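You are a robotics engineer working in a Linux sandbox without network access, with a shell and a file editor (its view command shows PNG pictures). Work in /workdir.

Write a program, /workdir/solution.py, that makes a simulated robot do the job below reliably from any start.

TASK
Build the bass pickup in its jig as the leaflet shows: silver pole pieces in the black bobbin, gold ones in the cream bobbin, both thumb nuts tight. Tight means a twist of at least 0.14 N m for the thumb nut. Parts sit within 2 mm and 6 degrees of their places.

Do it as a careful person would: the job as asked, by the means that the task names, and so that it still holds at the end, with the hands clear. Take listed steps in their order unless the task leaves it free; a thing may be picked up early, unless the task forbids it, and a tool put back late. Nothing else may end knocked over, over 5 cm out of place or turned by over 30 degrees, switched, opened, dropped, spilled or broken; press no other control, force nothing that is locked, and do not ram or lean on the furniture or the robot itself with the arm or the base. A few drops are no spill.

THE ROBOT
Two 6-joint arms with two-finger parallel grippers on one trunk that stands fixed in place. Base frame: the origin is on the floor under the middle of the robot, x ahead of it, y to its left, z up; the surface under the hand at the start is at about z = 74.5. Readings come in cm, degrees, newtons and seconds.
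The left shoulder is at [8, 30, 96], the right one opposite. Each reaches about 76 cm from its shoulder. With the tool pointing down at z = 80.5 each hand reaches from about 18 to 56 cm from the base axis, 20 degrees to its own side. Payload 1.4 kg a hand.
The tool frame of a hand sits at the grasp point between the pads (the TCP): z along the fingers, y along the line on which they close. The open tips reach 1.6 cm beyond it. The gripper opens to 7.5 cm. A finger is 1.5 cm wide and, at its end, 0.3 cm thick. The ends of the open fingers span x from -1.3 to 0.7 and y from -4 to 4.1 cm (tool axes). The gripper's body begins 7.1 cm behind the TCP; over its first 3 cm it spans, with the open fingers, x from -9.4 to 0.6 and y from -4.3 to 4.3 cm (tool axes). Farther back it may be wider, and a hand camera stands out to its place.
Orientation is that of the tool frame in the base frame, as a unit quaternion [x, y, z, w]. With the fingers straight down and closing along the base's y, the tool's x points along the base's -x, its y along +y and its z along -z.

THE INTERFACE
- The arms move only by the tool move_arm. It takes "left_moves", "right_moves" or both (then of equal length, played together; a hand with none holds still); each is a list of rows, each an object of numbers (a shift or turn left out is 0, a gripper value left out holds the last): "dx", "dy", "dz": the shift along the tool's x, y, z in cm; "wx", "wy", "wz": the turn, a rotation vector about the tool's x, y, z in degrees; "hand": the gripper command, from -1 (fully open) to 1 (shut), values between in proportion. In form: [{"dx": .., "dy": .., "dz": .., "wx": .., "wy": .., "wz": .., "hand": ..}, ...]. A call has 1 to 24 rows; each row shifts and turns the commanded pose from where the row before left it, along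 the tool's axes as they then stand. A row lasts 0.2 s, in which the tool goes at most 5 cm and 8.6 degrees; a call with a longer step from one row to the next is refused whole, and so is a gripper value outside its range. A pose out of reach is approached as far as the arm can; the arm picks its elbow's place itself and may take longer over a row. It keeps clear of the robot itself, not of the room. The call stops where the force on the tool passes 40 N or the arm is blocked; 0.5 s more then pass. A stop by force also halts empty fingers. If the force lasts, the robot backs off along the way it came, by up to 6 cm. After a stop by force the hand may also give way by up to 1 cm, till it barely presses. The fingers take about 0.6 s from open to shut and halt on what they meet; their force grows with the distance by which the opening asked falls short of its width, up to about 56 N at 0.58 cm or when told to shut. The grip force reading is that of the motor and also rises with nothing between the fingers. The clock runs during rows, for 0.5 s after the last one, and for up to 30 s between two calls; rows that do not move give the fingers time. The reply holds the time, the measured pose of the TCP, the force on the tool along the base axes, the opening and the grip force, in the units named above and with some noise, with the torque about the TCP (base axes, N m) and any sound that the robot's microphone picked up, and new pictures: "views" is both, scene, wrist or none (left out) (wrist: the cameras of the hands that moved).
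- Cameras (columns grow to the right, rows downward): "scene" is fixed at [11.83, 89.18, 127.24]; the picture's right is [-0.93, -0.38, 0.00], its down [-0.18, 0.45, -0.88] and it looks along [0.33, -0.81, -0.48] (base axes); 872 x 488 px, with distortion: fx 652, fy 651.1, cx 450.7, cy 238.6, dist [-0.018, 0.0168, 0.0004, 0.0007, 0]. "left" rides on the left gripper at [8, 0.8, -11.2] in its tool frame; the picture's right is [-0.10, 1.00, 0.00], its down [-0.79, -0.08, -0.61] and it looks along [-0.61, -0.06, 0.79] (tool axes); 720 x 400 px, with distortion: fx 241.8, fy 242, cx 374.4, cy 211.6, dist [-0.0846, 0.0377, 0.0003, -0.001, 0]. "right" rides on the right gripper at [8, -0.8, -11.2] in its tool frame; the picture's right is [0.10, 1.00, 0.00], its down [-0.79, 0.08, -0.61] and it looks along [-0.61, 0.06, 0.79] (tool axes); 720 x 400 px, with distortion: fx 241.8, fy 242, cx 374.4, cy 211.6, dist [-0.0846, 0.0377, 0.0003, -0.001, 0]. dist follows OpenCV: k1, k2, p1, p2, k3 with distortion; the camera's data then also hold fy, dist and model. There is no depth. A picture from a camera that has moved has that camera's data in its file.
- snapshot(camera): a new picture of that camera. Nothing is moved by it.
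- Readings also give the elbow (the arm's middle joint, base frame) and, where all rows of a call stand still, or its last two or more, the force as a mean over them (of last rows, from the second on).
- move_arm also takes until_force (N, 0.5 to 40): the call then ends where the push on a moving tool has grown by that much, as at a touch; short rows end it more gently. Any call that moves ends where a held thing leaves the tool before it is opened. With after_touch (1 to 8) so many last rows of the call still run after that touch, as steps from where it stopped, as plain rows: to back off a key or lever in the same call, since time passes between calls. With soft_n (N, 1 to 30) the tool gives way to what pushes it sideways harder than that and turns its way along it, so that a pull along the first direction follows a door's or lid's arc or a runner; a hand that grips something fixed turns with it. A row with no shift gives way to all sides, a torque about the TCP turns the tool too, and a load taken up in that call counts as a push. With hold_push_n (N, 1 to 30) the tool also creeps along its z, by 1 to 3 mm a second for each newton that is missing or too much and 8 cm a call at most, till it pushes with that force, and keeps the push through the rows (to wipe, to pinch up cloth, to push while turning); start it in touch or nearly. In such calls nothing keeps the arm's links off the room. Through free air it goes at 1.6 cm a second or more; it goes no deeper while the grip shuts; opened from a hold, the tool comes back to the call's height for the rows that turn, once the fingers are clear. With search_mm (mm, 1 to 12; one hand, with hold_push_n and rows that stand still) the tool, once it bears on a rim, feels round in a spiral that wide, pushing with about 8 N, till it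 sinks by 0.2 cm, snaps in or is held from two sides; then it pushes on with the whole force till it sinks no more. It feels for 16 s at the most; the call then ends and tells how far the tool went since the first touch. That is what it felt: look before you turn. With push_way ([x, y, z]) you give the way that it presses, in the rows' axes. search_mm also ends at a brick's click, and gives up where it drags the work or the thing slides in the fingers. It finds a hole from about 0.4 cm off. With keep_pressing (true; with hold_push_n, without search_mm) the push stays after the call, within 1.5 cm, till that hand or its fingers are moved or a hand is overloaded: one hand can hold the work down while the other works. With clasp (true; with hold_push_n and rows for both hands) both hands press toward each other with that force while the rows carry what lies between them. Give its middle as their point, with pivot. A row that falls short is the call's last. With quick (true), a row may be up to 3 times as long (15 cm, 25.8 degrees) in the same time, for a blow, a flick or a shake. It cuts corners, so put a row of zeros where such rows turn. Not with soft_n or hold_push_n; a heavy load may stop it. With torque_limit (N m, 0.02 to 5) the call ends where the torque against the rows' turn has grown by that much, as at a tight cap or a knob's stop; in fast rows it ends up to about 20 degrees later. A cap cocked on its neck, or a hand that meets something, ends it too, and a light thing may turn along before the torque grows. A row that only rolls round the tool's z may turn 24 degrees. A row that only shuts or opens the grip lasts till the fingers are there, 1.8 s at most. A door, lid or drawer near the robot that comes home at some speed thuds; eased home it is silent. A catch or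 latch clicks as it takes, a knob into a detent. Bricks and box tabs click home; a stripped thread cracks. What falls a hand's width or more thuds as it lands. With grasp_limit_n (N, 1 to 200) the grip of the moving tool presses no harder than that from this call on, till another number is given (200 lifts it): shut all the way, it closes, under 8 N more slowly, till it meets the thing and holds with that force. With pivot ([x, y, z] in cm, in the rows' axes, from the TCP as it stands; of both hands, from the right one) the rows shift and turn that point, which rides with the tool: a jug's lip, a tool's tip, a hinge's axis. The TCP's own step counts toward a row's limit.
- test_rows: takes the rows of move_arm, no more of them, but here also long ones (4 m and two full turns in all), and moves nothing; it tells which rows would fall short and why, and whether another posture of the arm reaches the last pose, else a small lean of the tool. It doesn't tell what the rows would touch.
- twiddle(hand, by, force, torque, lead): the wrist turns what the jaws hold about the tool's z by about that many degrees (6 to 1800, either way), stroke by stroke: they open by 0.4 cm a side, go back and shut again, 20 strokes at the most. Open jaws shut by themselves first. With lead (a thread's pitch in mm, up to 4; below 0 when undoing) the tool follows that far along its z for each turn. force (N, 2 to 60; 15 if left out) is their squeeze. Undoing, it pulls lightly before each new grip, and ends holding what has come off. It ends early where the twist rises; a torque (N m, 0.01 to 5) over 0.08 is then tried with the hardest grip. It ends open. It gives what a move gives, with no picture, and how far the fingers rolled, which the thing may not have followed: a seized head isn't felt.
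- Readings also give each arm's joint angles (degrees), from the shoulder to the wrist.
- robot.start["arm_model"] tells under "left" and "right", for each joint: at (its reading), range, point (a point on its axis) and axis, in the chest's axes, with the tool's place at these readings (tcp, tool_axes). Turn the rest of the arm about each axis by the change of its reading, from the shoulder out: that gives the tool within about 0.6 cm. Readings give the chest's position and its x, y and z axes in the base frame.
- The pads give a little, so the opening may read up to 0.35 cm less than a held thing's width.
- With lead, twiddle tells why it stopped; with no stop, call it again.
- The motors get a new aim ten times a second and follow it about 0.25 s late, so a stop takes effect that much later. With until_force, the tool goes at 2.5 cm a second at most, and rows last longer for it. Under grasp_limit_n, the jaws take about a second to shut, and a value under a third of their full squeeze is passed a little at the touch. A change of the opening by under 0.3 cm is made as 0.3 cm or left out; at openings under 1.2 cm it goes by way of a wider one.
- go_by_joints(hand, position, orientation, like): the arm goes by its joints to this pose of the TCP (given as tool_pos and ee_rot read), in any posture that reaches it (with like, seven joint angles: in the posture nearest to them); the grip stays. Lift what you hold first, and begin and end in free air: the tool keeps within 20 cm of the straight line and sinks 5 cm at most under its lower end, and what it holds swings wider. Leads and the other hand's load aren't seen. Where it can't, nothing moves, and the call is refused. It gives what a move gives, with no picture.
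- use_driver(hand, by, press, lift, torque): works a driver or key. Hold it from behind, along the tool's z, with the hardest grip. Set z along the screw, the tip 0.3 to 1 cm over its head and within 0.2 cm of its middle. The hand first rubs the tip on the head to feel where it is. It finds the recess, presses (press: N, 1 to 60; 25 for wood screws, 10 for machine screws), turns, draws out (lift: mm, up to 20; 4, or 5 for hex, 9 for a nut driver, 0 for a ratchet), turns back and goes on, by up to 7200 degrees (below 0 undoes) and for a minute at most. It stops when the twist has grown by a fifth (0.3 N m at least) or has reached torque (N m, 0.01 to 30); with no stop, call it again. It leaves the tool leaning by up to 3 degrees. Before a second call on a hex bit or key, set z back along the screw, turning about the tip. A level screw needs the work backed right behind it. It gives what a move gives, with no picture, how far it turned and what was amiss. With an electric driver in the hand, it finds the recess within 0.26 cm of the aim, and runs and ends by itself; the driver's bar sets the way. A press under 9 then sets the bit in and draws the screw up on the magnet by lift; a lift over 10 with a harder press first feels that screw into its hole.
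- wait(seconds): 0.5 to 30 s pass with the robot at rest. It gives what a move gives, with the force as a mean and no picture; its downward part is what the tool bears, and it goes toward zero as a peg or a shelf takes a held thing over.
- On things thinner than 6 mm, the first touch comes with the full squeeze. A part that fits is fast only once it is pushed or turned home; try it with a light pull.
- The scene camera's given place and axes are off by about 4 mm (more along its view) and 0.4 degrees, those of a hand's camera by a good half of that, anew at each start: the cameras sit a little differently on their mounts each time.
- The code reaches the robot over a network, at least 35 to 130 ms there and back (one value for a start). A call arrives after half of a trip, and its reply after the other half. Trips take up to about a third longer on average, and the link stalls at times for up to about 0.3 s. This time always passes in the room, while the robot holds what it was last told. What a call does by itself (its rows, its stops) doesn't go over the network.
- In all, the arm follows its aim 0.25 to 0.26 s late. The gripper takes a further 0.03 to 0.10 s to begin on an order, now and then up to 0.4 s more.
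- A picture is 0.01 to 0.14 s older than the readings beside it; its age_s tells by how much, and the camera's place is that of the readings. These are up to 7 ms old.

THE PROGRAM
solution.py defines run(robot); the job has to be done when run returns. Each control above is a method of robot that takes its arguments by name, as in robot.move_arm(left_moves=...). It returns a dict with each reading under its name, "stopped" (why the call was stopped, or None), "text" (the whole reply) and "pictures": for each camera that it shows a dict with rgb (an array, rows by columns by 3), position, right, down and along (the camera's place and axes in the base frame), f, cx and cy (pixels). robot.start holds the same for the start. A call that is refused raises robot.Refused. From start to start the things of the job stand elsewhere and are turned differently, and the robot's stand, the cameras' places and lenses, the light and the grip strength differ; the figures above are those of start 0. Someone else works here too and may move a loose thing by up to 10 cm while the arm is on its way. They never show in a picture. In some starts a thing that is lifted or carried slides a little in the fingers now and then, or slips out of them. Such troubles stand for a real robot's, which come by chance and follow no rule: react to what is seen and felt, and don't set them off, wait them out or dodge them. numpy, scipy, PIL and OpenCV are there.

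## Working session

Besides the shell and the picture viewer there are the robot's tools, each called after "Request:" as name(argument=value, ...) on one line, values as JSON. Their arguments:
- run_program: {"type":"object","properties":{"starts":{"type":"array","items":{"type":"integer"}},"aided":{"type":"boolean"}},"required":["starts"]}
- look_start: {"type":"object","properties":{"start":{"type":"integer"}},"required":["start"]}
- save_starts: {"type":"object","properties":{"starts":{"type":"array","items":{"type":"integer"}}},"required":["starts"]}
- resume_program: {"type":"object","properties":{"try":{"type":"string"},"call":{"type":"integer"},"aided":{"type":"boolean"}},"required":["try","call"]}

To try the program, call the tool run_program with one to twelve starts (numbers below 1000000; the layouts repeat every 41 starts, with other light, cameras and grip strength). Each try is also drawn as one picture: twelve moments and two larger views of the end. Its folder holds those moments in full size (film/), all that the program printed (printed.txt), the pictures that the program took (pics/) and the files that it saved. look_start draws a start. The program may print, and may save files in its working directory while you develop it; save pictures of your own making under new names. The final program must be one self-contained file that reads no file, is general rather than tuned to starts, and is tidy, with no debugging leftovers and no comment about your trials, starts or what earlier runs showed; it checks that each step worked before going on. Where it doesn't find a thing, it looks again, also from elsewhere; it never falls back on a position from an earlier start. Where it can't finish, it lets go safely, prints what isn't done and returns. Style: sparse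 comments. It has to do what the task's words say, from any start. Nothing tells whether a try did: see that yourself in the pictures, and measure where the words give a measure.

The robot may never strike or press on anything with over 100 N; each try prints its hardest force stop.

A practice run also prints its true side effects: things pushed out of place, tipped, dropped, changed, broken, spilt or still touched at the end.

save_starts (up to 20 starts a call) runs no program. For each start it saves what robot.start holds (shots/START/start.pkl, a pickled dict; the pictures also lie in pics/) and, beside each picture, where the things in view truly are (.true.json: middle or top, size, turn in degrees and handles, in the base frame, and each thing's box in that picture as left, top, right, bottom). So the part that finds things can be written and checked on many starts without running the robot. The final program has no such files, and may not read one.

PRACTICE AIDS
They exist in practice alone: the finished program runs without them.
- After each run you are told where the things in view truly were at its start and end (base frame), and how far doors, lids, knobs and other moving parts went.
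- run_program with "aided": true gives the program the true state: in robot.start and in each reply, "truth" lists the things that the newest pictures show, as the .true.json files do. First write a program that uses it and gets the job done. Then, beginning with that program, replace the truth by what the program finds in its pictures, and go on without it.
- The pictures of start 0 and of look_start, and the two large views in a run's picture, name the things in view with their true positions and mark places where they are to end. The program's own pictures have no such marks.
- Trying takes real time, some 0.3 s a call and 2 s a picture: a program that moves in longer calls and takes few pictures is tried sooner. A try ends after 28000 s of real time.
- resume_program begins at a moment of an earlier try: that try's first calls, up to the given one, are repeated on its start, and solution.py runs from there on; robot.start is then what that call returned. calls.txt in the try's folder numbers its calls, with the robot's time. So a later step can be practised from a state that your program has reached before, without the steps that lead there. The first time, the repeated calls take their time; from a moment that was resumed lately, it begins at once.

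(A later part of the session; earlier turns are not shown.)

```bash
cd /workdir/tmp; python ../src/build.py /workdir/solution.py; sed -n 1,420p /workdir/solution.py
```

```text
unused in sprawling {'shape'}
unused set()
[] 2212 lines; longest 160
"""Builds the bass pickup in its jig: bobbins, pole pieces, cover and thumb nuts.

The hand cameras find themselves from the board's edges, which also teaches each arm where it truly is.
Parts are found and measured by fitting their outlines to the pictures. Lengths are in cm, angles in degrees.
"""
import math

import cv2
import numpy as np
from scipy.spatial import ConvexHull
from scipy.spatial.transform import Rotation

SIDE = {"left": 1.0, "right": -1.0}
UPPER, FORE, FORE_BEND = 26.4, math.hypot(24.5, 6.0), math.degrees(math.atan2(6.0, 24.5))
DOWN = np.diag([-1.0, 1.0, -1.0])
JOINT_LOW, JOINT_HIGH = np.array([-100, -80, 21, -86, -80, -115]), np.array([100, 114, 168, 86, 80, 115])
JOINT_AXES, LONGEST = (2, 1, 1, 1, 0, 2), 51.4


def rot(v):
    return cv2.Rodrigues(np.radians(np.asarray(v, float)))[0]


def rotvec(R):
    return np.degrees(Rotation.from_matrix(R).as_rotvec())


def frame(R=None, p=(0, 0, 0)):
    T = np.eye(4)
    if R is not None:
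        T[:3, :3] = R
    T[:3, 3] = p
    return T


def inv(T):
    return frame(T[:3, :3].T, -T[:3, :3].T @ T[:3, 3])


def tool(yaw=0.0, lean=0.0, side=0.0):
    """Tool axes: fingers down, leaned forward about y, sideways about x, then turned about the vertical."""
    return rot([0, 0, yaw]) @ rot([side, 0, 0]) @ rot([0, -lean, 0]) @ DOWN


def joints(hand, T):
    """Joint angles (yaw, shoulder, elbow, pitch, wag, roll) and the stretch of the arm."""
    R, p = T[..., :3, :3], T[..., :3, 3]
    z = R[..., 2]
    w = p - 4.4 * R[..., 0] - 16.63 * z - [6.0, 30.0 * SIDE[hand], 96.0]
    a = np.arctan2(w[..., 1], w[..., 0])
    out = np.stack([np.cos(a), np.sin(a), 0 * a], -1)
    lat = np.stack([-np.sin(a), np.cos(a), 0 * a], -1)
    pitch = np.arctan2((z * out).sum(-1), -z[..., 2])
    wag = np.arcsin(np.clip((z * lat).sum(-1), -1, 1))
    r = np.hypot(w[..., 0], w[..., 1]) - 2.0 - 7.4 * np.sin(pitch)
    h = w[..., 2] + 7.4 * np.cos(pitch)
    d = np.hypot(r, h)
    dc = np.clip(d, 2.0, LONGEST + 0.17)
    bend = np.degrees(np.arccos((dc ** 2 - UPPER ** 2 - FORE ** 2) / (2 * UPPER * FORE)))
    shoulder = np.degrees(np.arctan2(r, h) - np.arccos((dc ** 2 + UPPER ** 2 - FORE ** 2) / (2 * UPPER * dc)))
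    elbow = bend + FORE_BEND
    wrist = 180.0 - shoulder - elbow - np.degrees(pitch)
    fwd = out * np.cos(pitch)[..., None] + np.sin(pitch)[..., None] * [0, 0, 1.0]
    roll = np.arctan2(-(R[..., 1] * fwd).sum(-1), -(R[..., 0] * fwd).sum(-1))
    return np.stack([np.degrees(a), shoulder, elbow, wrist, np.degrees(wag), np.degrees(roll)], -1), d


def hinge(axis, angle, at):
    """Poses that stand at a place and are turned by angles about one axis."""
    T, i, j = np.zeros(np.shape(angle) + (4, 4)), (axis + 1) % 3, (axis + 2) % 3
    T[..., axis, axis] = T[..., 3, 3] = 1
    T[..., i, i] = T[..., j, j] = np.cos(np.radians(angle))
    T[..., j, i] = np.sin(np.radians(angle))
    T[..., i, j], T[..., :3, 3] = -T[..., j, i], at
    return T


def forward(hand, q, links=False):
    """The tool's pose at joint angles q."""
    angles, T, chain = np.subtract(q, [0, 0, 90, 90, 0, 0]), np.eye(4), []
    for k, at in enumerate([(6.0, 30.0 * SIDE[hand], 96.0), (2, 0, 0), (0, 0, 26.4), (24.5, 0, 6), (0, 0, -7.4), (0, 0, 0)]):
        T = T @ hinge(JOINT_AXES[k], angles[..., k], at)
        chain.append(T)
    T = T @ frame(DOWN, (-4.4, 0, -16.63))
    return (T, chain) if links else T


class View:
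    """A picture with its lens; T is the camera's pose in the frame that the caller works in."""

    def __init__(self, pic):
        self.rgb = pic["rgb"]
        self.img = cv2.GaussianBlur(self.rgb.astype(np.float32), (0, 0), 0.6)
        self.h, self.w = self.rgb.shape[:2]
        self.f = np.array([pic["f"], pic.get("fy", pic["f"])])
        self.c = np.array([pic["cx"], pic["cy"]])
        self.dist = np.array(pic.get("dist", np.zeros(5)), float)
        R = np.array([pic["right"], pic["down"], pic["along"]], float).T
        self.given = frame(Rotation.from_matrix(R).as_matrix(), pic["position"])
        self.T = self.given.copy()

    def pixels(self, Q):
        z = np.maximum(Q[..., 2], 0.3)
        x, y = np.clip(Q[..., 0] / z, -2.2, 2.2), np.clip(Q[..., 1] / z, -2.2, 2.2)
        k1, k2, p1, p2, k3 = self.dist
        r2 = x * x + y * y
        g = 1 + r2 * (k1 + r2 * (k2 + r2 * k3))
        u = x * g + 2 * p1 * x * y + p2 * (r2 + 2 * x * x)
        v = y * g + p1 * (r2 + 2 * y * y) + 2 * p2 * x * y
        return np.where((Q[..., 2] > 0.3)[..., None], np.stack([u, v], -1) * self.f + self.c, -1e4)

    def project(self, P, T=None):
        T = self.T if T is None else T
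        return self.pixels((np.asarray(P, float) - T[:3, 3]) @ T[:3, :3])

    def rays(self, uv):
        K = np.array([[self.f[0], 0, self.c[0]], [0, self.f[1], self.c[1]], [0, 0, 1]])
        stop = (cv2.TERM_CRITERIA_COUNT, 30, 0)
        n = cv2.undistortPointsIter(np.asarray(uv, float).reshape(-1, 1, 2), K, self.dist, None, None, stop)[:, 0]
        d = np.c_[n, np.ones(len(n))] @ self.T[:3, :3].T
        return d / np.linalg.norm(d, axis=1, keepdims=True)

    def sample(self, img, uv):
        uv = np.asarray(uv, np.float32)
        m = uv.reshape(-1, uv.shape[-2], 2) if uv.ndim > 2 else uv[None]
        out = cv2.remap(img, m[..., 0], m[..., 1], cv2.INTER_LINEAR, borderMode=cv2.BORDER_REPLICATE)
        return out.reshape(uv.shape[:-1] + img.shape[2:])


def unit(v):
    v = np.asarray(v, float)
    return v / np.maximum(np.linalg.norm(v, axis=-1, keepdims=True), 1e-9)


def lattice(*axes):
    return np.stack(np.meshgrid(*axes, indexing="ij"), -1).reshape(-1, len(axes))


def move(T, P):
    return np.asarray(P, float) @ T[:3, :3].T + T[:3, 3]


def placed(T, P):
    """The points P at each of the poses T."""
    return P @ np.swapaxes(T[..., :3, :3], -1, -2) + T[..., None, :3, 3]


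def segment(a, b, out, step=0.4, margin=0.15):
    """Edge samples as rows of (point, tangent, outward direction)."""
    a, b = np.asarray(a, float), np.asarray(b, float)
    length = np.linalg.norm(b - a)
    n = max(2, int(length / step))
    m = min(margin / length, 0.3)
    P = a + np.linspace(m, 1 - m, n)[:, None] * (b - a)
    return np.stack([P, np.tile((b - a) / length, (n, 1)), np.tile(out, (n, 1))], 1)


def rectangle(x0, x1, y0, y1, z, sign=1.0, step=0.4):
    return np.concatenate([segment((x0, y0, z), (x0, y1, z), (-sign, 0, 0), step), segment((x1, y0, z), (x1, y1, z), (sign, 0, 0), step),
                           segment((x0, y0, z), (x1, y0, z), (0, -sign, 0), step), segment((x0, y1, z), (x1, y1, z), (0, sign, 0), step)])


def circle(centre, r, n=20, sign=1.0):
    a = np.linspace(0, 2 * np.pi, n, endpoint=False)
    d = np.stack([np.cos(a), np.sin(a), 0 * a], 1)
    return np.stack([centre + r * d, d[:, [1, 0, 2]] * [-1, 1, 0], sign * d], 1)


def box_outline(eye, lo, hi, r=0.0, step=0.4):
    """The silhouette of a box whose edges are rounded by r."""
    ends = np.array([np.add(lo, r), np.subtract(hi, r)])
    out = []
    for k in range(3):
        i, j = (k + 1) % 3, (k + 2) % 3
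        for si in (0, 1):
            for sj in (0, 1):
                if ((eye[i] - ends[si, i]) * (2 * si - 1) > 0) == ((eye[j] - ends[sj, j]) * (2 * sj - 1) > 0):
                    continue
                a, b, o = ends[0].copy(), ends[1].copy(), np.zeros(3)
                a[i] = b[i] = ends[si, i]
                a[j] = b[j] = ends[sj, j]
                o[i], o[j] = 2 * si - 1, 2 * sj - 1
                n = unit(np.cross(b - a, a - eye))
                n *= np.sign(n @ o)
                out.append(segment(a + r * n, b + r * n, n, step))
    return np.concatenate(out)


def hits_box(eye, P, lo, hi, upto=1.0):
    d = P - eye
    d = np.where(np.abs(d) < 1e-9, 1e-9, d)
    a, b = (np.asarray(lo) - eye) / d, (np.asarray(hi) - eye) / d
    near, far = np.minimum(a, b).max(-1), np.maximum(a, b).min(-1)
    return (near < far) & (far > 0) & (near < upto)


def greenness(c):
    return (c[..., 1] - c[..., 0]) / (c[..., 1] + c[..., 0] + 12.0)


def is_felt(c):
    return (greenness(c) > 0.07) & (c[..., 1] > 0.88 * c[..., 2])


def is_wood(c):
    return (greenness(c) < 0.02) & (c[..., 0] > 1.2 * c[..., 2]) & (c[..., 0] > 45)


def felt_border(inner, outer):
    return is_felt(outer) & is_wood(inner)


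def in_picture(view, E):
    uv = view.project(E[:, 0])
    t = view.project(E[:, 0] + 0.05 * E[:, 1]) - uv
    n = unit(t[:, ::-1] * [1, -1])
    n *= np.sign(((view.project(E[:, 0] + 0.05 * E[:, 2]) - uv) * n).sum(1))[:, None]
    ok = (uv > 4).all(1) & (uv < [view.w - 5, view.h - 5]).all(1) & (np.linalg.norm(t, axis=1) > 0.03)
    return uv, n, ok


def seek(view, uv, n, reach, gate=None, least=8.0):
    """Offsets along n to the strongest nearby edges, and their contrast."""
    s = np.arange(-reach - 2.5, reach + 2.51, 0.5)
    at = uv[:, None] + s[None, :, None] * n[:, None]
    side = 0.8 * n[:, None, ::-1] * [1, -1]
    prof = (view.sample(view.img, at) + view.sample(view.img, at + side) + view.sample(view.img, at - side)) / 3
    g = np.linalg.norm(prof[:, 6:-2] - prof[:, 2:-6], axis=2)
    mid = g[:, 1:-1]
    score = mid * (mid >= g[:, :-2]) * (mid > g[:, 2:]) * (mid > least)
    if gate is not None:
        score = score * gate(prof[:, :-10], prof[:, 10:])
    k = np.argmax(np.sqrt(score) / (1 + (s[5:-5] / (0.7 * reach)) ** 2), 1)
    i = np.arange(len(k))
    a, b, c = g[i, k], g[i, k + 1], g[i, k + 2]
    return s[5:-5][k] + 0.25 * np.clip((a - c) / np.minimum(a - 2 * b + c, -1e-6), -1, 1), score[i, k]


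def hole_border(inner, outer):
    return is_wood(outer) & (inner[..., 0] < 0.7 * outer[..., 0])


# The work frame lies on the felt in the middle of the board, with x toward the leaflet.
FELT_HEIGHT, TABLE, PLATE = 75.4, -0.9, 2.3
BOARD = ((-13.5, -31.0, TABLE), (13.5, 31.0, 0.0))
RACKS = [((-7.5, 11.5, 0.0), (-4.5, 28.5, 0.8)), ((-7.5, -29.1, 0.0), (-4.5, -11.5, 0.8))]
JIG, JIG_RIM = ((-4.41, -8.52, 0.0), (4.41, 8.52, 2.05)), ((-4.02, -8.03, 1.6), (4.02, 8.03, PLATE))
FELT, LABEL = ((-13.09, -30.6, -0.2), (13.09, 30.6, 0.0)), rectangle(-13.02, -11.19, -7.5, 7.5, 0.0)
RACK_HOLES = np.concatenate([circle((-6.0, s * (14 + 4.2 * k), 0.8), 0.516, 10) for s in (1, -1) for k in range(4)])


def board_edges(view, reach):
    """Points of the board's model, and the places and normals of their edges in the picture."""
    eye = view.T[:3, 3]
    E = np.concatenate([box_outline(eye, *FELT, 0.0, 0.6) * [[1], [1], [-1]], LABEL, box_outline(eye, *RACKS[0]), box_outline(eye, *RACKS[1]),
                        box_outline(eye, *JIG, 0.28, 0.25), box_outline(eye, *JIG_RIM, 0.0, 0.25)])
    beyond = E[:, 0] + 0.15 * E[:, 2]
    E = E[~np.any([hits_box(eye, beyond, lo, hi, 5) for lo, hi in RACKS + [JIG, JIG_RIM]], 0)]
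    found = []
    for edges, gate in [(E, felt_border)] + [(RACK_HOLES, hole_border)] * (reach < 5):
        uv, n, ok = in_picture(view, edges)
        if ok.any():
            off, contrast = seek(view, uv[ok], n[ok], reach, gate)
            found.append(np.c_[edges[ok, 0], uv[ok] + off[:, None] * n[ok], n[ok]][contrast > 0])
    found = np.concatenate(found) if found else np.zeros((0, 7))
    return found[:, :3], found[:, 3:5], found[:, 5:]


def shifted(T, x):
    return frame(rot(x[:3]) @ T[:3, :3], T[:3, 3] + x[3:6])


def fit_camera(view, spread, reach, measure=board_edges):
    """Moves the view onto the measured edges. Gives the change (turn, shift, zoom), its covariance and the edges that agree."""
    start, zoom, prior = view.T, view.f, np.linalg.inv(spread)
    x, H, agree = np.zeros(7), prior, 0

    def place(x):
        view.T, view.f = shifted(start, x), zoom * (1 + x[6] / 100)

    reaches = [r for r in (45, 32, 22, 15, 10, 7, 4.5) if r < 1.4 * reach] + [3, 2]
    for r in reaches:
        P, q, n = measure(view, r)
        if len(P) < 8:
            continue

        def misses(x):
            place(x)
            return ((view.project(P) - q) * n).sum(1)

        for scale in (0.5, 0.3, 0.2, 0.2):
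            e = misses(x)
            J = np.stack([misses(x + d) - e for d in 0.01 * np.eye(7)], 1) / 0.01
            w = 1 / (1 + (e / (scale * r)) ** 2) / max(1.0, r / 2)
            H = J.T @ (J * w[:, None]) + prior
            x = x - np.linalg.solve(H, J.T @ (w * e) + prior @ x)
        agree = int((np.abs(misses(x)) < 0.6).sum())
    return x, np.linalg.inv(H), agree


def find_board(view):
    """The work frame in the base frame, from the green felt in a picture; None if it is not there."""
    gx, gy = np.meshgrid(np.arange(-5.0, 115.0, 0.5), np.arange(-95.0, 95.0, 0.5))
    uv = view.project(np.stack([gx, gy, 0 * gx + FELT_HEIGHT], -1), view.given)
    c = view.sample(view.img, uv)
    seen = (uv > 0).all(-1) & (uv < [view.w, view.h]).all(-1)
    felt, wood = np.float32(is_felt(c) & seen), np.float32(is_wood(c) & seen)
    kx, ky = np.meshgrid(np.arange(-37.0, 37.1, 0.5), np.arange(-37.0, 37.1, 0.5))
    best = (0.0,)

    def share(mask, region):
        return cv2.filter2D(mask, -1, np.float32(region / region.sum()), borderType=cv2.BORDER_CONSTANT)

    for yaw in range(-90, 90, 3):
        a = math.radians(yaw)
        d = np.maximum(np.abs(kx * math.cos(a) + ky * math.sin(a)) - 13.1, np.abs(ky * math.cos(a) - kx * math.sin(a)) - 30.6)
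        score = share(felt, d < 0) * share(wood, (d > 0) & (d < 3)) ** 2 * (np.hypot(gx, gy) < 85)
        k = np.argmax(score)
        best = max(best, (score.flat[k], yaw, gx.flat[k], gy.flat[k]))
    if best[0] < 0.08:
        return None
    fits, zoom = [], view.f
    for yaw in (best[1], best[1] + 180):
        view.T, view.f = inv(frame(rot([0, 0, yaw]), (*best[2:], FELT_HEIGHT))) @ view.given, zoom
        agree = fit_camera(view, np.diag([1, 1, 3, 3, 3, 1, 0.3]) ** 2, 30)[2]
        fits.append((agree, view.T, view.f))
    agree, view.T, view.f = max(fits, key=lambda fit: fit[0])
    B = view.given @ inv(view.T)
    return frame(rot([0, 0, rotvec(B[:3, :3])[2]]), (*B[:2, 3], FELT_HEIGHT)) if agree > 120 else None


# A finger's outline as its camera sees it (tool axes, y from the pad outward).
FINGER = np.array([(0.825, 1.664, -4.2), (0.74, 0.629, -1.481), (0.717, 0.16, 1.219), (0.602, -0.055, 1.29), (-0.379, -0.072, 1.24),
                   (-1.572, -0.094, -0.206), (-3.648, 0.045, -2.523)])
SMALLEST_STEP = np.array([0.03, 0.04, 0.06, 0.08, 0.1, 0.3])
JITTER = np.array([0.05, 0.1, 0.08, 0.12, 0.12, 0.15])
INCHING_LEAD = np.array([0.9, 0.55, 0.5, 0.65, 0.6, 0.9])
FULL_OPENING = 7.5
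BEAM = ((-20.0, -44.5, 70.0), (14.6, 44.5, 86.6))
HAND_CORNERS = np.r_[lattice([7.4, 10.7], [-2.1, 2.1], [-10.3, -13.2]), lattice([-9.4, 0.7], [-6.5, 6.5], [-5.5, -10.0])]


def finger_edges(width):
    out = []
    for s in (1, -1):
        Y = (FINGER + [0, width / 2, 0]) * [1, s, 1]
        ways = [(0, s, 0)] * 2 + [(0.6, 0, 0.8)] + [(0, -s, 0)] * 3
        out += [segment(a, b, way, 0.25) for a, b, way in zip(Y, Y[1:], ways)]
    return np.concatenate(out)


def finger_border(inner, outer):
    top = inner.max(-1)
    return (np.ptp(inner, axis=-1) < 0.3 * top + 8) & (top < 110) & (outer.sum(-1) > 1.25 * inner.sum(-1))


def gravity_torques(hand, q):
    T, chain = forward(hand, q, True)
    p = [link[:3, 3] for link in chain]
    masses = [((p[1] + p[2]) / 2, 1.3, 1), ((p[2] + p[3]) / 2, 1.0, 2), (p[4], 0.7, 3), (move(T, [-4.4, 0, -11]), 0.9, 5)]
    return np.array([sum(np.cross(c - p[j], [0, 0, -0.0981 * m]) @ chain[j][:3, JOINT_AXES[j]] for c, m, last in masses if j <= last)
                     for j in range(6)])


def twist(T, origin):
    """The turn and shift, in outer axes, that take origin to T."""
    return np.r_[rotvec(T[:3, :3] @ origin[:3, :3].T), T[:3, 3] - origin[:3, 3]]


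class Arm:
    """One arm. A Kalman filter learns from the pictures where the hand truly is for given readings.

    Its state: base (6), joint zeros (6), joint sag (6), joint play (6), camera mount (6), passing joint errors (6), zoom.
    """

    def __init__(self, robot, hand, board):
        self.robot, self.hand, self.board = robot, hand, board
        self.shoulder = move(inv(board), (6.0, 30.0 * SIDE[hand], 0))[:2]
        self.q, self.slack = None, np.zeros(6)
        self.passing = np.array([0.12, 0.12, 0.15, 0.2, 0.25, 0.25])
        self.x = np.r_[np.zeros(12), 0, 0.1, 0.1, 0.7, 0.7, 0, np.zeros(19)]
        self.P = np.diag(np.r_[0.2, 0.2, 0.5, 0.8, 0.8, 0.4, [2.5] * 6, 0, 0.1, 0.15, 0.5, 0.8, 0, 0.1, 0.03, 0.03, 0.05, 0.15, 0.15,
                               [0.4] * 3, [0.4] * 3, self.passing, 0.7] ** 2)
        self.take(robot.start)
        self.command, self.lag, self.sag = None, np.array([0.27, 0.95, 0.52, 0.5, 0.53, 0.4]), np.array([0, -0.15, -0.13, 0, 0, 0])
        self.given_mount = inv(self.read) @ View(robot.start["pictures"][hand]).given
        self.mount, self.mount_spread = self.given_mount.copy(), np.diag([0.15, 0.15, 0.15, 0.45, 0.25, 0.5, 0.001]) ** 2

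    def take(self, reply):
        self.reply, self.width = reply, reply[self.hand + "_grip_width"]
        s, a = SIDE[self.hand], reply[self.hand + "_joint angles"]
        q = np.array([-s * a[0], a[1], a[3], a[4], s * (a[5] - 90), s * a[6]])
        T, chain = forward(self.hand, q, True)
        J = np.radians([np.cross(link[:3, k], T[:3, 3] - link[:3, 3]) for link, k in zip(chain, JOINT_AXES)]).T
        q = q + J.T @ np.linalg.solve(J @ J.T + 0.04 * np.eye(3), reply[self.hand + "_tool_pos"] - T[:3, 3])
        self.read = forward(self.hand, q)
        if self.q is not None:
            self.slack = np.clip(self.slack + (q - self.q) / 0.25, -1, 1)
            keep = np.ones(37)
            keep[30:36] = np.exp(-np.linalg.norm(q - self.q) / 40 - np.abs(q - self.q).clip(0, 1) / 8)
            self.x, self.P = self.x * keep, self.P * np.outer(keep, keep)
            self.P[30:36, 30:36] += np.diag(self.passing ** 2 * (1 - keep[30:36] ** 2))
        self.q = q

    def joint_errors(self, x, torques):
        return x[6:12] + x[12:18] * torques + x[18:24] * self.slack + x[30:36]

    def camera_at(self, q, x=None, torques=None):
        x = self.x if x is None else x
        T = forward(self.hand, q + self.joint_errors(x, gravity_torques(self.hand, q) if torques is None else torques))
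        return frame(rot(x[:3]), x[3:6]) @ inv(self.board) @ T @ self.given_mount @ frame(rot(x[24:27]), x[27:30])

    def tool_at(self, q):
        return self.camera_at(q) @ inv(self.mount)

    @property
    def pose(self):
        return self.tool_at(self.q)

    def true_joints(self, T):
```

```bash
cd /workdir; sed -n 420,800p solution.py
```

```text
    def true_joints(self, T):
        x = self.x
        hand = self.mount @ inv(self.given_mount @ frame(rot(x[24:27]), x[27:30]))
        return joints(self.hand, self.board @ inv(frame(rot(x[:3]), x[3:6])) @ T @ hand)

    def joints_for(self, T):
        """The readings at which the tool is truly at T."""
        q = true = self.true_joints(T)[0]
        for _ in range(3):
            q = true - self.joint_errors(self.x, gravity_torques(self.hand, q))
        return np.clip(q, JOINT_LOW - 1, JOINT_HIGH + 1)

    def strain(self, T):
        """How awkward the arm's posture is with the tool at these poses; inf where it cannot get."""
        q, stretch = self.true_joints(T)
        q = q - self.joint_errors(self.x, gravity_torques(self.hand, [0, 45, 70, 45, 0, 0]))
        spares = np.minimum(q - JOINT_LOW, JOINT_HIGH - q)
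        spare = spares[..., [0, 1, 3, 4, 5]].min(-1)
        cost = np.maximum(stretch - 45.5, 0) ** 2 / 6 + np.maximum(1 - spare / 12, 0) ** 2 * 2 + np.maximum(q[..., 2] - 140, 0) / 15
        fine = (stretch < LONGEST) & (spares.min(-1) > 0)
        P = placed(forward(self.hand, q[fine]), HAND_CORNERS)
        fine[fine] = np.maximum(P - BEAM[1], BEAM[0] - P).max(-1).min(-1) > 1.7
        return np.where(fine, cost, np.inf)

    def look(self, picture=None):
        """Takes a picture and learns the hand's place from the board in it."""
        view = View(picture or self.robot.snapshot(camera=self.hand)["pictures"][self.hand])
        torques = gravity_torques(self.hand, self.q)
        view.T, view.f = self.camera_at(self.q), view.f * (1 + self.x[36] / 100)
        H = np.zeros((7, 37))
        H[:6] = np.stack([twist(self.camera_at(self.q, self.x + d, torques), view.T) for d in 0.01 * np.eye(37)], 1) / 0.01
        H[6, 36] = 1
        S = H @ self.P @ H.T + np.diag([0.03, 0.03, 0.03, 0.01, 0.01, 0.01, 0.01]) ** 2
        doubt = math.sqrt(np.trace(S[:3, :3])) * 4.2 + math.sqrt(np.trace(S[3:6, 3:6])) * 10
        change, spread, view.agree = fit_camera(view, S, max(2 * doubt, 10))
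        view.spread, view.change = spread, change
        K = self.P @ H.T @ np.linalg.inv(S)
        self.x, self.P = self.x + K @ change, self.P - K @ (S - spread) @ K.T
        left = twist(view.T, self.camera_at(self.q))
        self.x = self.x + K @ np.r_[left, 0]
        if self.width > FULL_OPENING - 0.1:
            self.find_fingers(view)
        view.tool = view.T @ inv(self.mount)
        view.hands = [(view.tool, self.width)]
        return view

    def find_fingers(self, view):
        def measure(view, reach):
            E = finger_edges(self.width)
            uv, n, ok = in_picture(view, E)
            off, contrast = seek(view, uv, n, reach, finger_border)
            ok &= contrast > 0
            return E[ok, 0], (uv + off[:, None] * n)[ok], n[ok]

        seen, zoom, view.T = view.T, view.f, self.mount
        _, spread, agree = fit_camera(view, self.mount_spread, 60 * math.sqrt(self.mount_spread[5, 5]), measure)
        if agree > 45:
            self.mount, self.mount_spread = view.T, spread + np.diag([0.01] * 6 + [0]) ** 2
        view.T, view.f = seen, zoom

    def play(self, commands, openings={}, **options):
        """Sends commanded poses (base frame) as rows, with openings by their numbers. Gives the reason if the call was stopped.

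        The robot keeps two decimals of a row, so the command is followed in those too.
        """
        rows, last = [], self.command
        for number, T in enumerate(commands):
            start, d = last, twist(T, last)
            n = max(1, math.ceil(max(np.linalg.norm(d[:3]) / 8.3, np.linalg.norm(d[3:]) / 4.8)))
            for k in range(n):
                step = inv(last) @ shifted(start, d * (k + 1) / n)
                row = np.r_[step[:3, 3], rotvec(step[:3, :3])].round(2)
                rows.append(dict(zip(("dx", "dy", "dz", "wx", "wy", "wz"), row.tolist())))
                last = last @ frame(rot(row[3:]), row[:3])
            if number in openings:
                rows[-1]["hand"] = float(np.clip(1 - 2 * openings[number] / FULL_OPENING, -1, 1))
        for k in range(0, len(rows), 24):
            self.take(self.robot.move_arm(**{self.hand + "_moves": rows[k:k + 24]}, **options))
            if self.reply["stopped"]:
                stopped = self.reply["stopped"]
                self.sync()
                return stopped
        self.command = last
        return None

    def sync(self):
        """Makes the commanded pose known again."""
        self.command = self.read
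        try:
            self.take(self.robot.go_by_joints(hand=self.hand, position=self.read[:3, 3].tolist(),
                                              orientation=Rotation.from_matrix(self.read[:3, :3]).as_quat().tolist()))
        except self.robot.Refused as refusal:
            print("Refused:", refusal)

    def drag(self, q):
        """How far each joint trails its command; the shoulder's friction grows with its load."""
        return self.lag * [1, 0.3 + 0.078 * abs(gravity_torques(self.hand, q)[1]), 1, 1, 1, 1]

    def follow(self, path, free=True, **options):
        """Leads the joints through the readings in path, each commanded ahead by what its friction holds it back."""
        lead = np.clip((joints(self.hand, self.command)[0] - self.q - self.sag) / self.drag(self.q), -1, 1)
        lead = np.where(np.abs(path[-1] - self.q) < SMALLEST_STEP, 0, lead)
        commands, last, start = [], self.q, self.q
        for q in path:
            lead, last = np.clip(lead + (q - last) / SMALLEST_STEP * 2 * (np.abs(np.array(path) - start).max(0) > SMALLEST_STEP), -1, 1), q
            commands.append(forward(self.hand, q + lead * self.drag(q) + self.sag))
        stopped = self.play(commands, **options)
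        if free and not stopped and np.linalg.norm(twist(forward(self.hand, last), self.read)[3:]) > 0.6:
            self.sync()
            return "the arm fell short" if np.abs(last - self.q).max() > 4 else None
        if free and not stopped and last[2] > 50:
            short = np.clip(last - self.q, -0.5, 0.5) * (np.abs(lead) > 0.99) * (np.abs(self.q - start) > 1.0)
            self.lag, self.sag = np.clip(self.lag + 0.1 * short * lead, 0.1, 2.0), self.sag + 0.08 * short
        return stopped

    def line(self, T, step=1.5, **options):
        start = self.pose
        d = twist(T, start)
        n = max(1, math.ceil(max(np.linalg.norm(d[:3]) / (4 * step), np.linalg.norm(d[3:]) / step)))
        return self.follow([self.joints_for(shifted(start, d * k / n)) for k in range(1, n + 1)], **options)

    def sunk(self, q, point, height):
        """The joints q with the shoulder turned till a point of the tool is at this height."""
        q, step = q.copy(), np.array([0, 0.1, 0, 0, 0, 0])
        for _ in range(2):
            a, b = (move(self.tool_at(p), point)[2] for p in (q, q + step))
            q += step * (height - a) / (b - a)
        return q

    def sink(self, point, height):
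        """Moves by the shoulder alone, so that the other joints stay where their friction holds them."""
        goal = self.sunk(self.q, point, height)
        n = 1 + int(abs(move(self.pose, point)[2] - height) / 0.3)
        return self.follow([self.q + (goal - self.q) * (k + 1) / n for k in range(n)], free=False)

    def aim(self, points, goals, tolerance=0.04, tries=10):
        """Inches a few joints till sinking will bring the points of the tool onto their goals. Gives the miss that is left."""
        points, goals = np.atleast_2d(points), np.atleast_2d(goals)
        middle, height, extra = points.mean(0), goals[:, 2].mean(), np.zeros(6)

        def entry(q):
            return move(self.tool_at(self.sunk(q, middle, height)), points)[:, :2].ravel()

        for k in range(tries + 1):
            for more in (0.0, 0.2, 0.4):
                if not 0.15 < move(self.pose, middle)[2] - height < 1.0:
                    self.sink(middle, height + 0.5 + more)
            miss = goals[:, :2].ravel() - entry(self.q)
            worst = np.linalg.norm(miss.reshape(-1, 2), axis=1).max()
            if worst < tolerance or k == tries:
                return worst
            J = np.stack([entry(self.q + 0.1 * step) - entry(self.q) for step in np.eye(6)], 1) / 0.1
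            rise = np.array([move(self.tool_at(self.q + 0.1 * step) - self.pose, middle)[2] for step in np.eye(6)]) / 0.1
            lever, plans = np.linalg.norm(J, axis=0) / math.sqrt(len(points)), []
            for chosen in ([5, 2], [5, 3], [0, 2], [0, 3], [5, 0]) if len(points) == 1 else ([0, 2, 5], [0, 3, 5], [0, 2, 4], [0, 3, 4]):
                d = np.zeros(6)
                d[chosen] = np.linalg.lstsq(J[:, chosen], miss, rcond=None)[0]
                d *= np.abs(d) * lever > 0.6 * tolerance
                plans.append((np.linalg.norm(miss - J @ d) + (d != 0) @ (JITTER * lever) + 0.2 * abs(rise @ d) + 0.02 * np.abs(d).sum(), d))
            d, before = min(plans, key=lambda plan: plan[0])[1], self.q
            command = self.q + self.sag + d + np.sign(d) * (INCHING_LEAD + extra) * self.drag(self.q)
            command[1] -= 0.4 * (k % 2)
            self.play([forward(self.hand, command)])
            extra = np.where((self.q - before) * d < 0.3 * d ** 2, extra + 0.2, 0)

    def grip(self, width, force=200):
        return self.play([self.command], {0: width}, grasp_limit_n=force)


class Prism:
    """An upright prism with a rounded rectangle for its section."""

    def __init__(self, hx, hy, r, z0, z1, bevel=0.0, step=0.3):
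        self.core, self.r, self.z0, self.z1, self.bevel = np.array([hx - r, hy - r]), r, z0, z1, bevel
        P, N, n = [], [], max(2, round(r * 1.57 / min(step, 0.45 * r)))
        corners = self.core * [(1, 1), (-1, 1), (-1, -1), (1, -1), (1, 1)]
        for k in range(4):
            for a in np.pi / 2 * (k + (np.arange(n) + 0.5) / n):
                N.append((math.cos(a), math.sin(a)))
                P.append(corners[k])
            m = round(np.linalg.norm(corners[k + 1] - corners[k]) / step)
            for t in (np.arange(m) + 0.5) / max(m, 1):
                N.append((-math.sin(np.pi / 2 * k), math.cos(np.pi / 2 * k)))
                P.append(corners[k] + t * (corners[k + 1] - corners[k]))
        self.normal = np.c_[N, np.zeros(len(N))]
        self.rim = np.c_[P, np.zeros(len(N))] + r * self.normal
        self.points = np.concatenate([self.rim + [0, 0, z0], self.rim + [0, 0, z1]])

    def across(self, P):
        d = np.abs(P[..., :2]) - self.core
        return np.linalg.norm(np.maximum(d, 0), axis=-1) + np.minimum(d.max(-1), 0) - self.r

    def distance(self, P):
        a, b = self.across(P), np.maximum(self.z0 - P[..., 2], P[..., 2] - self.z1)
        return np.hypot(np.maximum(a, 0), np.maximum(b, 0)) + np.minimum(np.maximum(a, b), 0)

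    def outline(self, eye, creases=False):
        """The silhouette, and with creases the rim between the side and the end that faces the eye."""
        facing = ((eye - self.rim) * self.normal).sum(1) > 0
        along = self.normal[:, [1, 0, 2]] * [-1, 1, 0]
        out = []
        for z, s in ((self.z0, -1), (self.z1, 1)):
            rim, slant = self.rim + [0, 0, z], unit(self.normal + [0, 0, s])
            grazing = unit(np.cross(along, eye - rim))
            grazing *= np.sign((grazing * slant).sum(1))[:, None]
            core = rim - self.bevel * (self.normal + [0, 0, s])
            on = facing != ((eye[2] - z) * s > 0)
            out.append(np.stack([core + self.bevel * grazing, along, slant], 1)[on])
            if creases and unit(eye - [0, 0, z])[2] * s > 0.25:
                out.append(np.stack([core + self.bevel * self.normal, along, self.normal], 1)[facing & ~on])
        if self.z1 - self.z0 > 0.5:
            for corner in np.unique(self.core * [(1, 1), (-1, 1), (-1, -1), (1, -1)], axis=0):
                d = eye[:2] - corner
                for s in (1, -1):
                    a = math.atan2(d[1], d[0]) + s * math.acos(self.r / max(np.linalg.norm(d), self.r))
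                    n = np.array([math.cos(a), math.sin(a)])
                    if (n * corner >= 0).all():
                        p = corner + self.r * n
                        out.append(segment((*p, self.z0), (*p, self.z1), (*n, 0), 0.2))
        return np.concatenate(out)

    def skin(self, step):
        """Points of the surface, each with its outward normal times its share of the area."""
        half, height = self.core + self.r, self.z1 - self.z0
        n = np.maximum(np.round(2 * half / step), 3)
        cap = lattice(*((np.arange(k) + 0.5) / k * 2 * h - h for k, h in zip(n, half)))
        cap = cap[self.across(cap) < 0]
        area = (4 * half.prod() - (4 - np.pi) * self.r ** 2) / len(cap)
        rows = [(*p, z, 0, 0, s * area) for p in cap for z, s in ((self.z0, -1), (self.z1, 1))]
        gap = np.linalg.norm(np.roll(self.rim, 1, 0) - np.roll(self.rim, -1, 0), axis=1) / 2
        along, levels = np.cumsum(gap), max(1, round(height / step))
        count = max(8, round(along[-1] / step))
        for level in range(levels):
            for k in np.searchsorted(along, (np.arange(count) + 0.25 + level % 2 / 2) / count * along[-1]):
                rows.append((*self.rim[k, :2], self.z0 + (level + 0.5) / levels * height, *self.normal[k] * along[-1] * height / count / levels))
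        return np.array(rows)

    def hides(self, eye, P):
        d = unit(eye - P)
        dz = np.where(np.abs(d[:, 2]) < 1e-6, 1e-6, d[:, 2])
        t = np.sort(np.clip((np.array([self.z0 + 0.01, self.z1 - 0.01]) - P[:, 2:]) / dz[:, None], 0, 2 * (self.core.max() + self.r) + 1), 1)
        steps = t[:, :1] + (t[:, 1:] - t[:, :1]) * np.linspace(0, 1, 8)
        return (t[:, 1] > t[:, 0]) & (self.across(P[:, None] + steps[..., None] * d[:, None]).min(1) < -0.02)


class Shape:
    def __init__(self, name, solids, holes=(), creases=False, details=None):
        self.name, self.solids, self.details = name, solids, details or solids
        self.holes = [(circle(c, r, 12, -1), np.sign(side)) for c, r, side in holes]
        self.creases = creases
        self.points = np.concatenate([s.points for s in solids])
        self.size = np.ptp(self.points, axis=0)
        self.radius = np.linalg.norm(self.points, axis=1).max()
        skin = np.concatenate([s.skin(0.3 + 0.08 * self.radius) for s in solids])
        self.skin = skin[np.min([s.distance(skin[:, :3] + 0.05 * unit(skin[:, 3:])) for s in solids], 0) > 0]

    def distance(self, P):
        return np.min([s.distance(P) for s in self.solids], 0)

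    def edges(self, eye):
        """The edges that an eye at this place sees."""
        E = [s.outline(eye, self.creases and k == 0) for k, s in enumerate(self.details)]
        E += [h for h, side in self.holes if unit(eye - h[0, 0])[2] * side > 0.25]
        E = np.concatenate(E)
        if len(self.details) > 1:
            E = E[~np.any([s.hides(eye, E[:, 0]) for s in self.details], 0)]
        return E


class Lid(Shape):
    """A shape that is open below, so that the holes in its top show from the inside too."""

    def edges(self, eye):
        body, outer = self.solids[0], super().edges(eye)
        if eye[2] > body.z0:
            return outer
        inner = np.concatenate([rim for rim, _ in self.holes if rim[0, 0, 2] > 0])
        inner[:, 0, 2] = ceiling = body.z1 - 0.1
        mouth = inner[:, 0] + (eye - inner[:, 0]) * (body.z0 - ceiling) / (eye[2] - ceiling)
        return np.r_[outer[body.across(outer[:, 0]) > -0.3], inner[body.across(mouth) < -0.3]]


HOLE_ROW, ROW, STUD = (-2.85, -0.95, 0.95, 2.85), 1.19, 6.05
POLE = Shape("pole", [Prism(0.46, 0.46, 0.46, -1.1, 1.1, 0.14, 0.15)], creases=True)
NUT = Shape("nut", [Prism(1.06, 1.06, 1.06, 0.51, 1.5, 0.04), Prism(0.48, 0.48, 0.48, -1.24, 0.51), Prism(0.72, 0.72, 0.72, -1.49, -1.24)],
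            [((0, 0, -1.49), 0.2, -1)], creases=True)
BOBBIN = Shape("bobbin", [Prism(1.1, 4.41, 0.6, -0.65, 0.65)], [((0, y, 0.64 * s), 0.48, s) for y in HOLE_ROW for s in (1, -1)],
               details=[Prism(1.1, 4.41, 0.6, 0.47, 0.64), Prism(1.1, 4.41, 0.6, -0.64, -0.47), Prism(1.02, 4.33, 0.7, -0.47, 0.47)])
COVER = Lid("cover", [Prism(2.7, 4.88, 0.2, -1.0, 1.08, 0.05), Prism(0.9, 6.9, 0.22, -1.0, -0.74)],
            [((x, y, 1.08), 0.51, 1) for y in HOLE_ROW for x in (ROW, -ROW)]
            + [((0, y, 0.13 * side - 0.87), 0.26, side) for y in (STUD, -STUD) for side in (1, -1)])
STUD_POST = Shape("stud", [Prism(0.2, 0.2, 0.2, -0.65, 0.65, 0.08)])
RAILS_AT = Shape("rails", [Prism(2.5, 4.6, 0.05, -0.1, 0.38)]), frame(None, (0, 0, PLATE))


def hull_planes(points):
    return np.unique(ConvexHull(points).equations.round(4), axis=0)


FINGER_PLANES = hull_planes(np.r_[FINGER, FINGER[3:] + [0, 0.25, 0], [(0.8, 2.8, -6.5), (0.8, 0.3, -6.5), (-9, 0.3, -6.5)]])
BODY_PLANES = hull_planes([(x, y, z) for x in (-9.4, 0.8) for y in (-6.6, 6.6) for z in (-6.0, -10.0)])


def behind(planes, eye, P, grow=0.0):
    """Whether the convex solid lies between the eye and each point."""
    a, b = planes[:, :3] @ eye + planes[:, 3] - grow, P @ planes[:, :3].T + planes[:, 3] - grow
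    t = a / np.where(np.abs(a - b) < 1e-9, 1e-9, a - b)
    near, far = np.where(a > b, t, 0).max(1), np.where(a < b, t, 1).min(1)
    return (np.maximum(near, 0) < np.minimum(far, 1)) & ~((a > 0) & (b > 0)).any(1)


def behind_hand(tool_pose, width, eye, P, grow=0.08):
    back = inv(tool_pose)
    eye, P = move(back, eye), move(back, P)
    hidden = behind(BODY_PLANES, eye, P)
    for s in (1, -1):
        hidden |= behind(FINGER_PLANES, eye * [1, s, 1] - [0, width / 2, 0], P * [1, s, 1] - [0, width / 2, 0], grow)
    return hidden


def visible_edges(shape, T, view, others=()):
    eye = view.T[:3, 3]
    E = shape.edges(move(inv(T), eye))
    W = np.stack([move(T, E[:, 0]), E[:, 1] @ T[:3, :3].T, E[:, 2] @ T[:3, :3].T], 1)
    uv, n, ok = in_picture(view, W)
    for tool_pose, width in view.hands:
        ok &= ~behind_hand(tool_pose, width, eye, W[:, 0])
    for lo, hi in RACKS + [BOARD, JIG]:
        ok &= ~hits_box(eye, W[:, 0] + [0, 0, 0.1], lo, hi)
    for other, at in others:
        back = inv(at)
        for solid in other.solids:
            ok &= ~solid.hides(move(back, eye), move(back, W[:, 0]))
    return E[ok, 0], uv[ok], n[ok]


def edge_scores(shape, poses, views, others=()):
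    """How well each pose lies on edges in the views; the first pose decides which edges are in sight."""
    total = np.zeros(len(poses))
    for view in views:
        P, _, n = visible_edges(shape, poses[0], view, others)
        if len(P):
            every = slice(None, None, 1 + len(P) // 120)
            uv, n = view.project(np.float32(placed(poses, P[every]))), 1.3 * n[every]
            step = np.linalg.norm(view.sample(view.img, uv + n) - view.sample(view.img, uv - n), axis=-1)
            total += (step / (step + 15)).mean(1) * len(P)
    return total


def fit_edges(shape, T, spread, views, reach, others):
    """Moves a part's pose onto its edges in the views. Gives the pose, its covariance and the share of edges found.

    The spread is over turns and shifts along the outer axes; reach is how far off the pose may be, in cm.
    """
    prior, x, share = np.linalg.inv(spread), np.zeros(6), 0.0
    H = prior
    for r in [r for r in (1.0, 0.65, 0.42, 0.28, 0.18) if r < 1.25 * reach] + [0.12, 0.1]:
        found, total = [], 0
        for view in views:
            P, uv, n = visible_edges(shape, shifted(T, x), view, others)
            if len(P):
                pixels = max(1.5, r * view.f[0] / np.linalg.norm(T[:3, 3] - view.T[:3, 3]))
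                off, contrast = seek(view, uv, n, pixels, least=5.0)
                on = contrast > 0
                found.append((view, P[on], (uv + off[:, None] * n)[on], n[on], contrast[on] / (contrast[on] + 10), pixels))
                total += len(P)
        if sum(len(f[1]) for f in found) < 6:
            return shifted(T, x), spread, 0.0

        def misses(x):
            at = shifted(T, x)
            return np.concatenate([((view.project(move(at, P)) - q) * n).sum(1) for view, P, q, n, _, _ in found])

        trust = np.concatenate([f[4] for f in found])
        pixels = np.concatenate([np.full(len(f[1]), f[5]) for f in found])
        for scale in (0.6, 0.35, 0.25):
            e = misses(x)
            J = np.stack([misses(x + d) - e for d in 0.002 * np.eye(6)], 1) / 0.002
            w = trust / (1 + (e / (scale * pixels)) ** 2) / np.maximum(1.0, pixels / 2)
            H = J.T @ (J * w[:, None]) + prior
            x = x - np.linalg.solve(H, J.T @ (w * e) + prior @ x)
```

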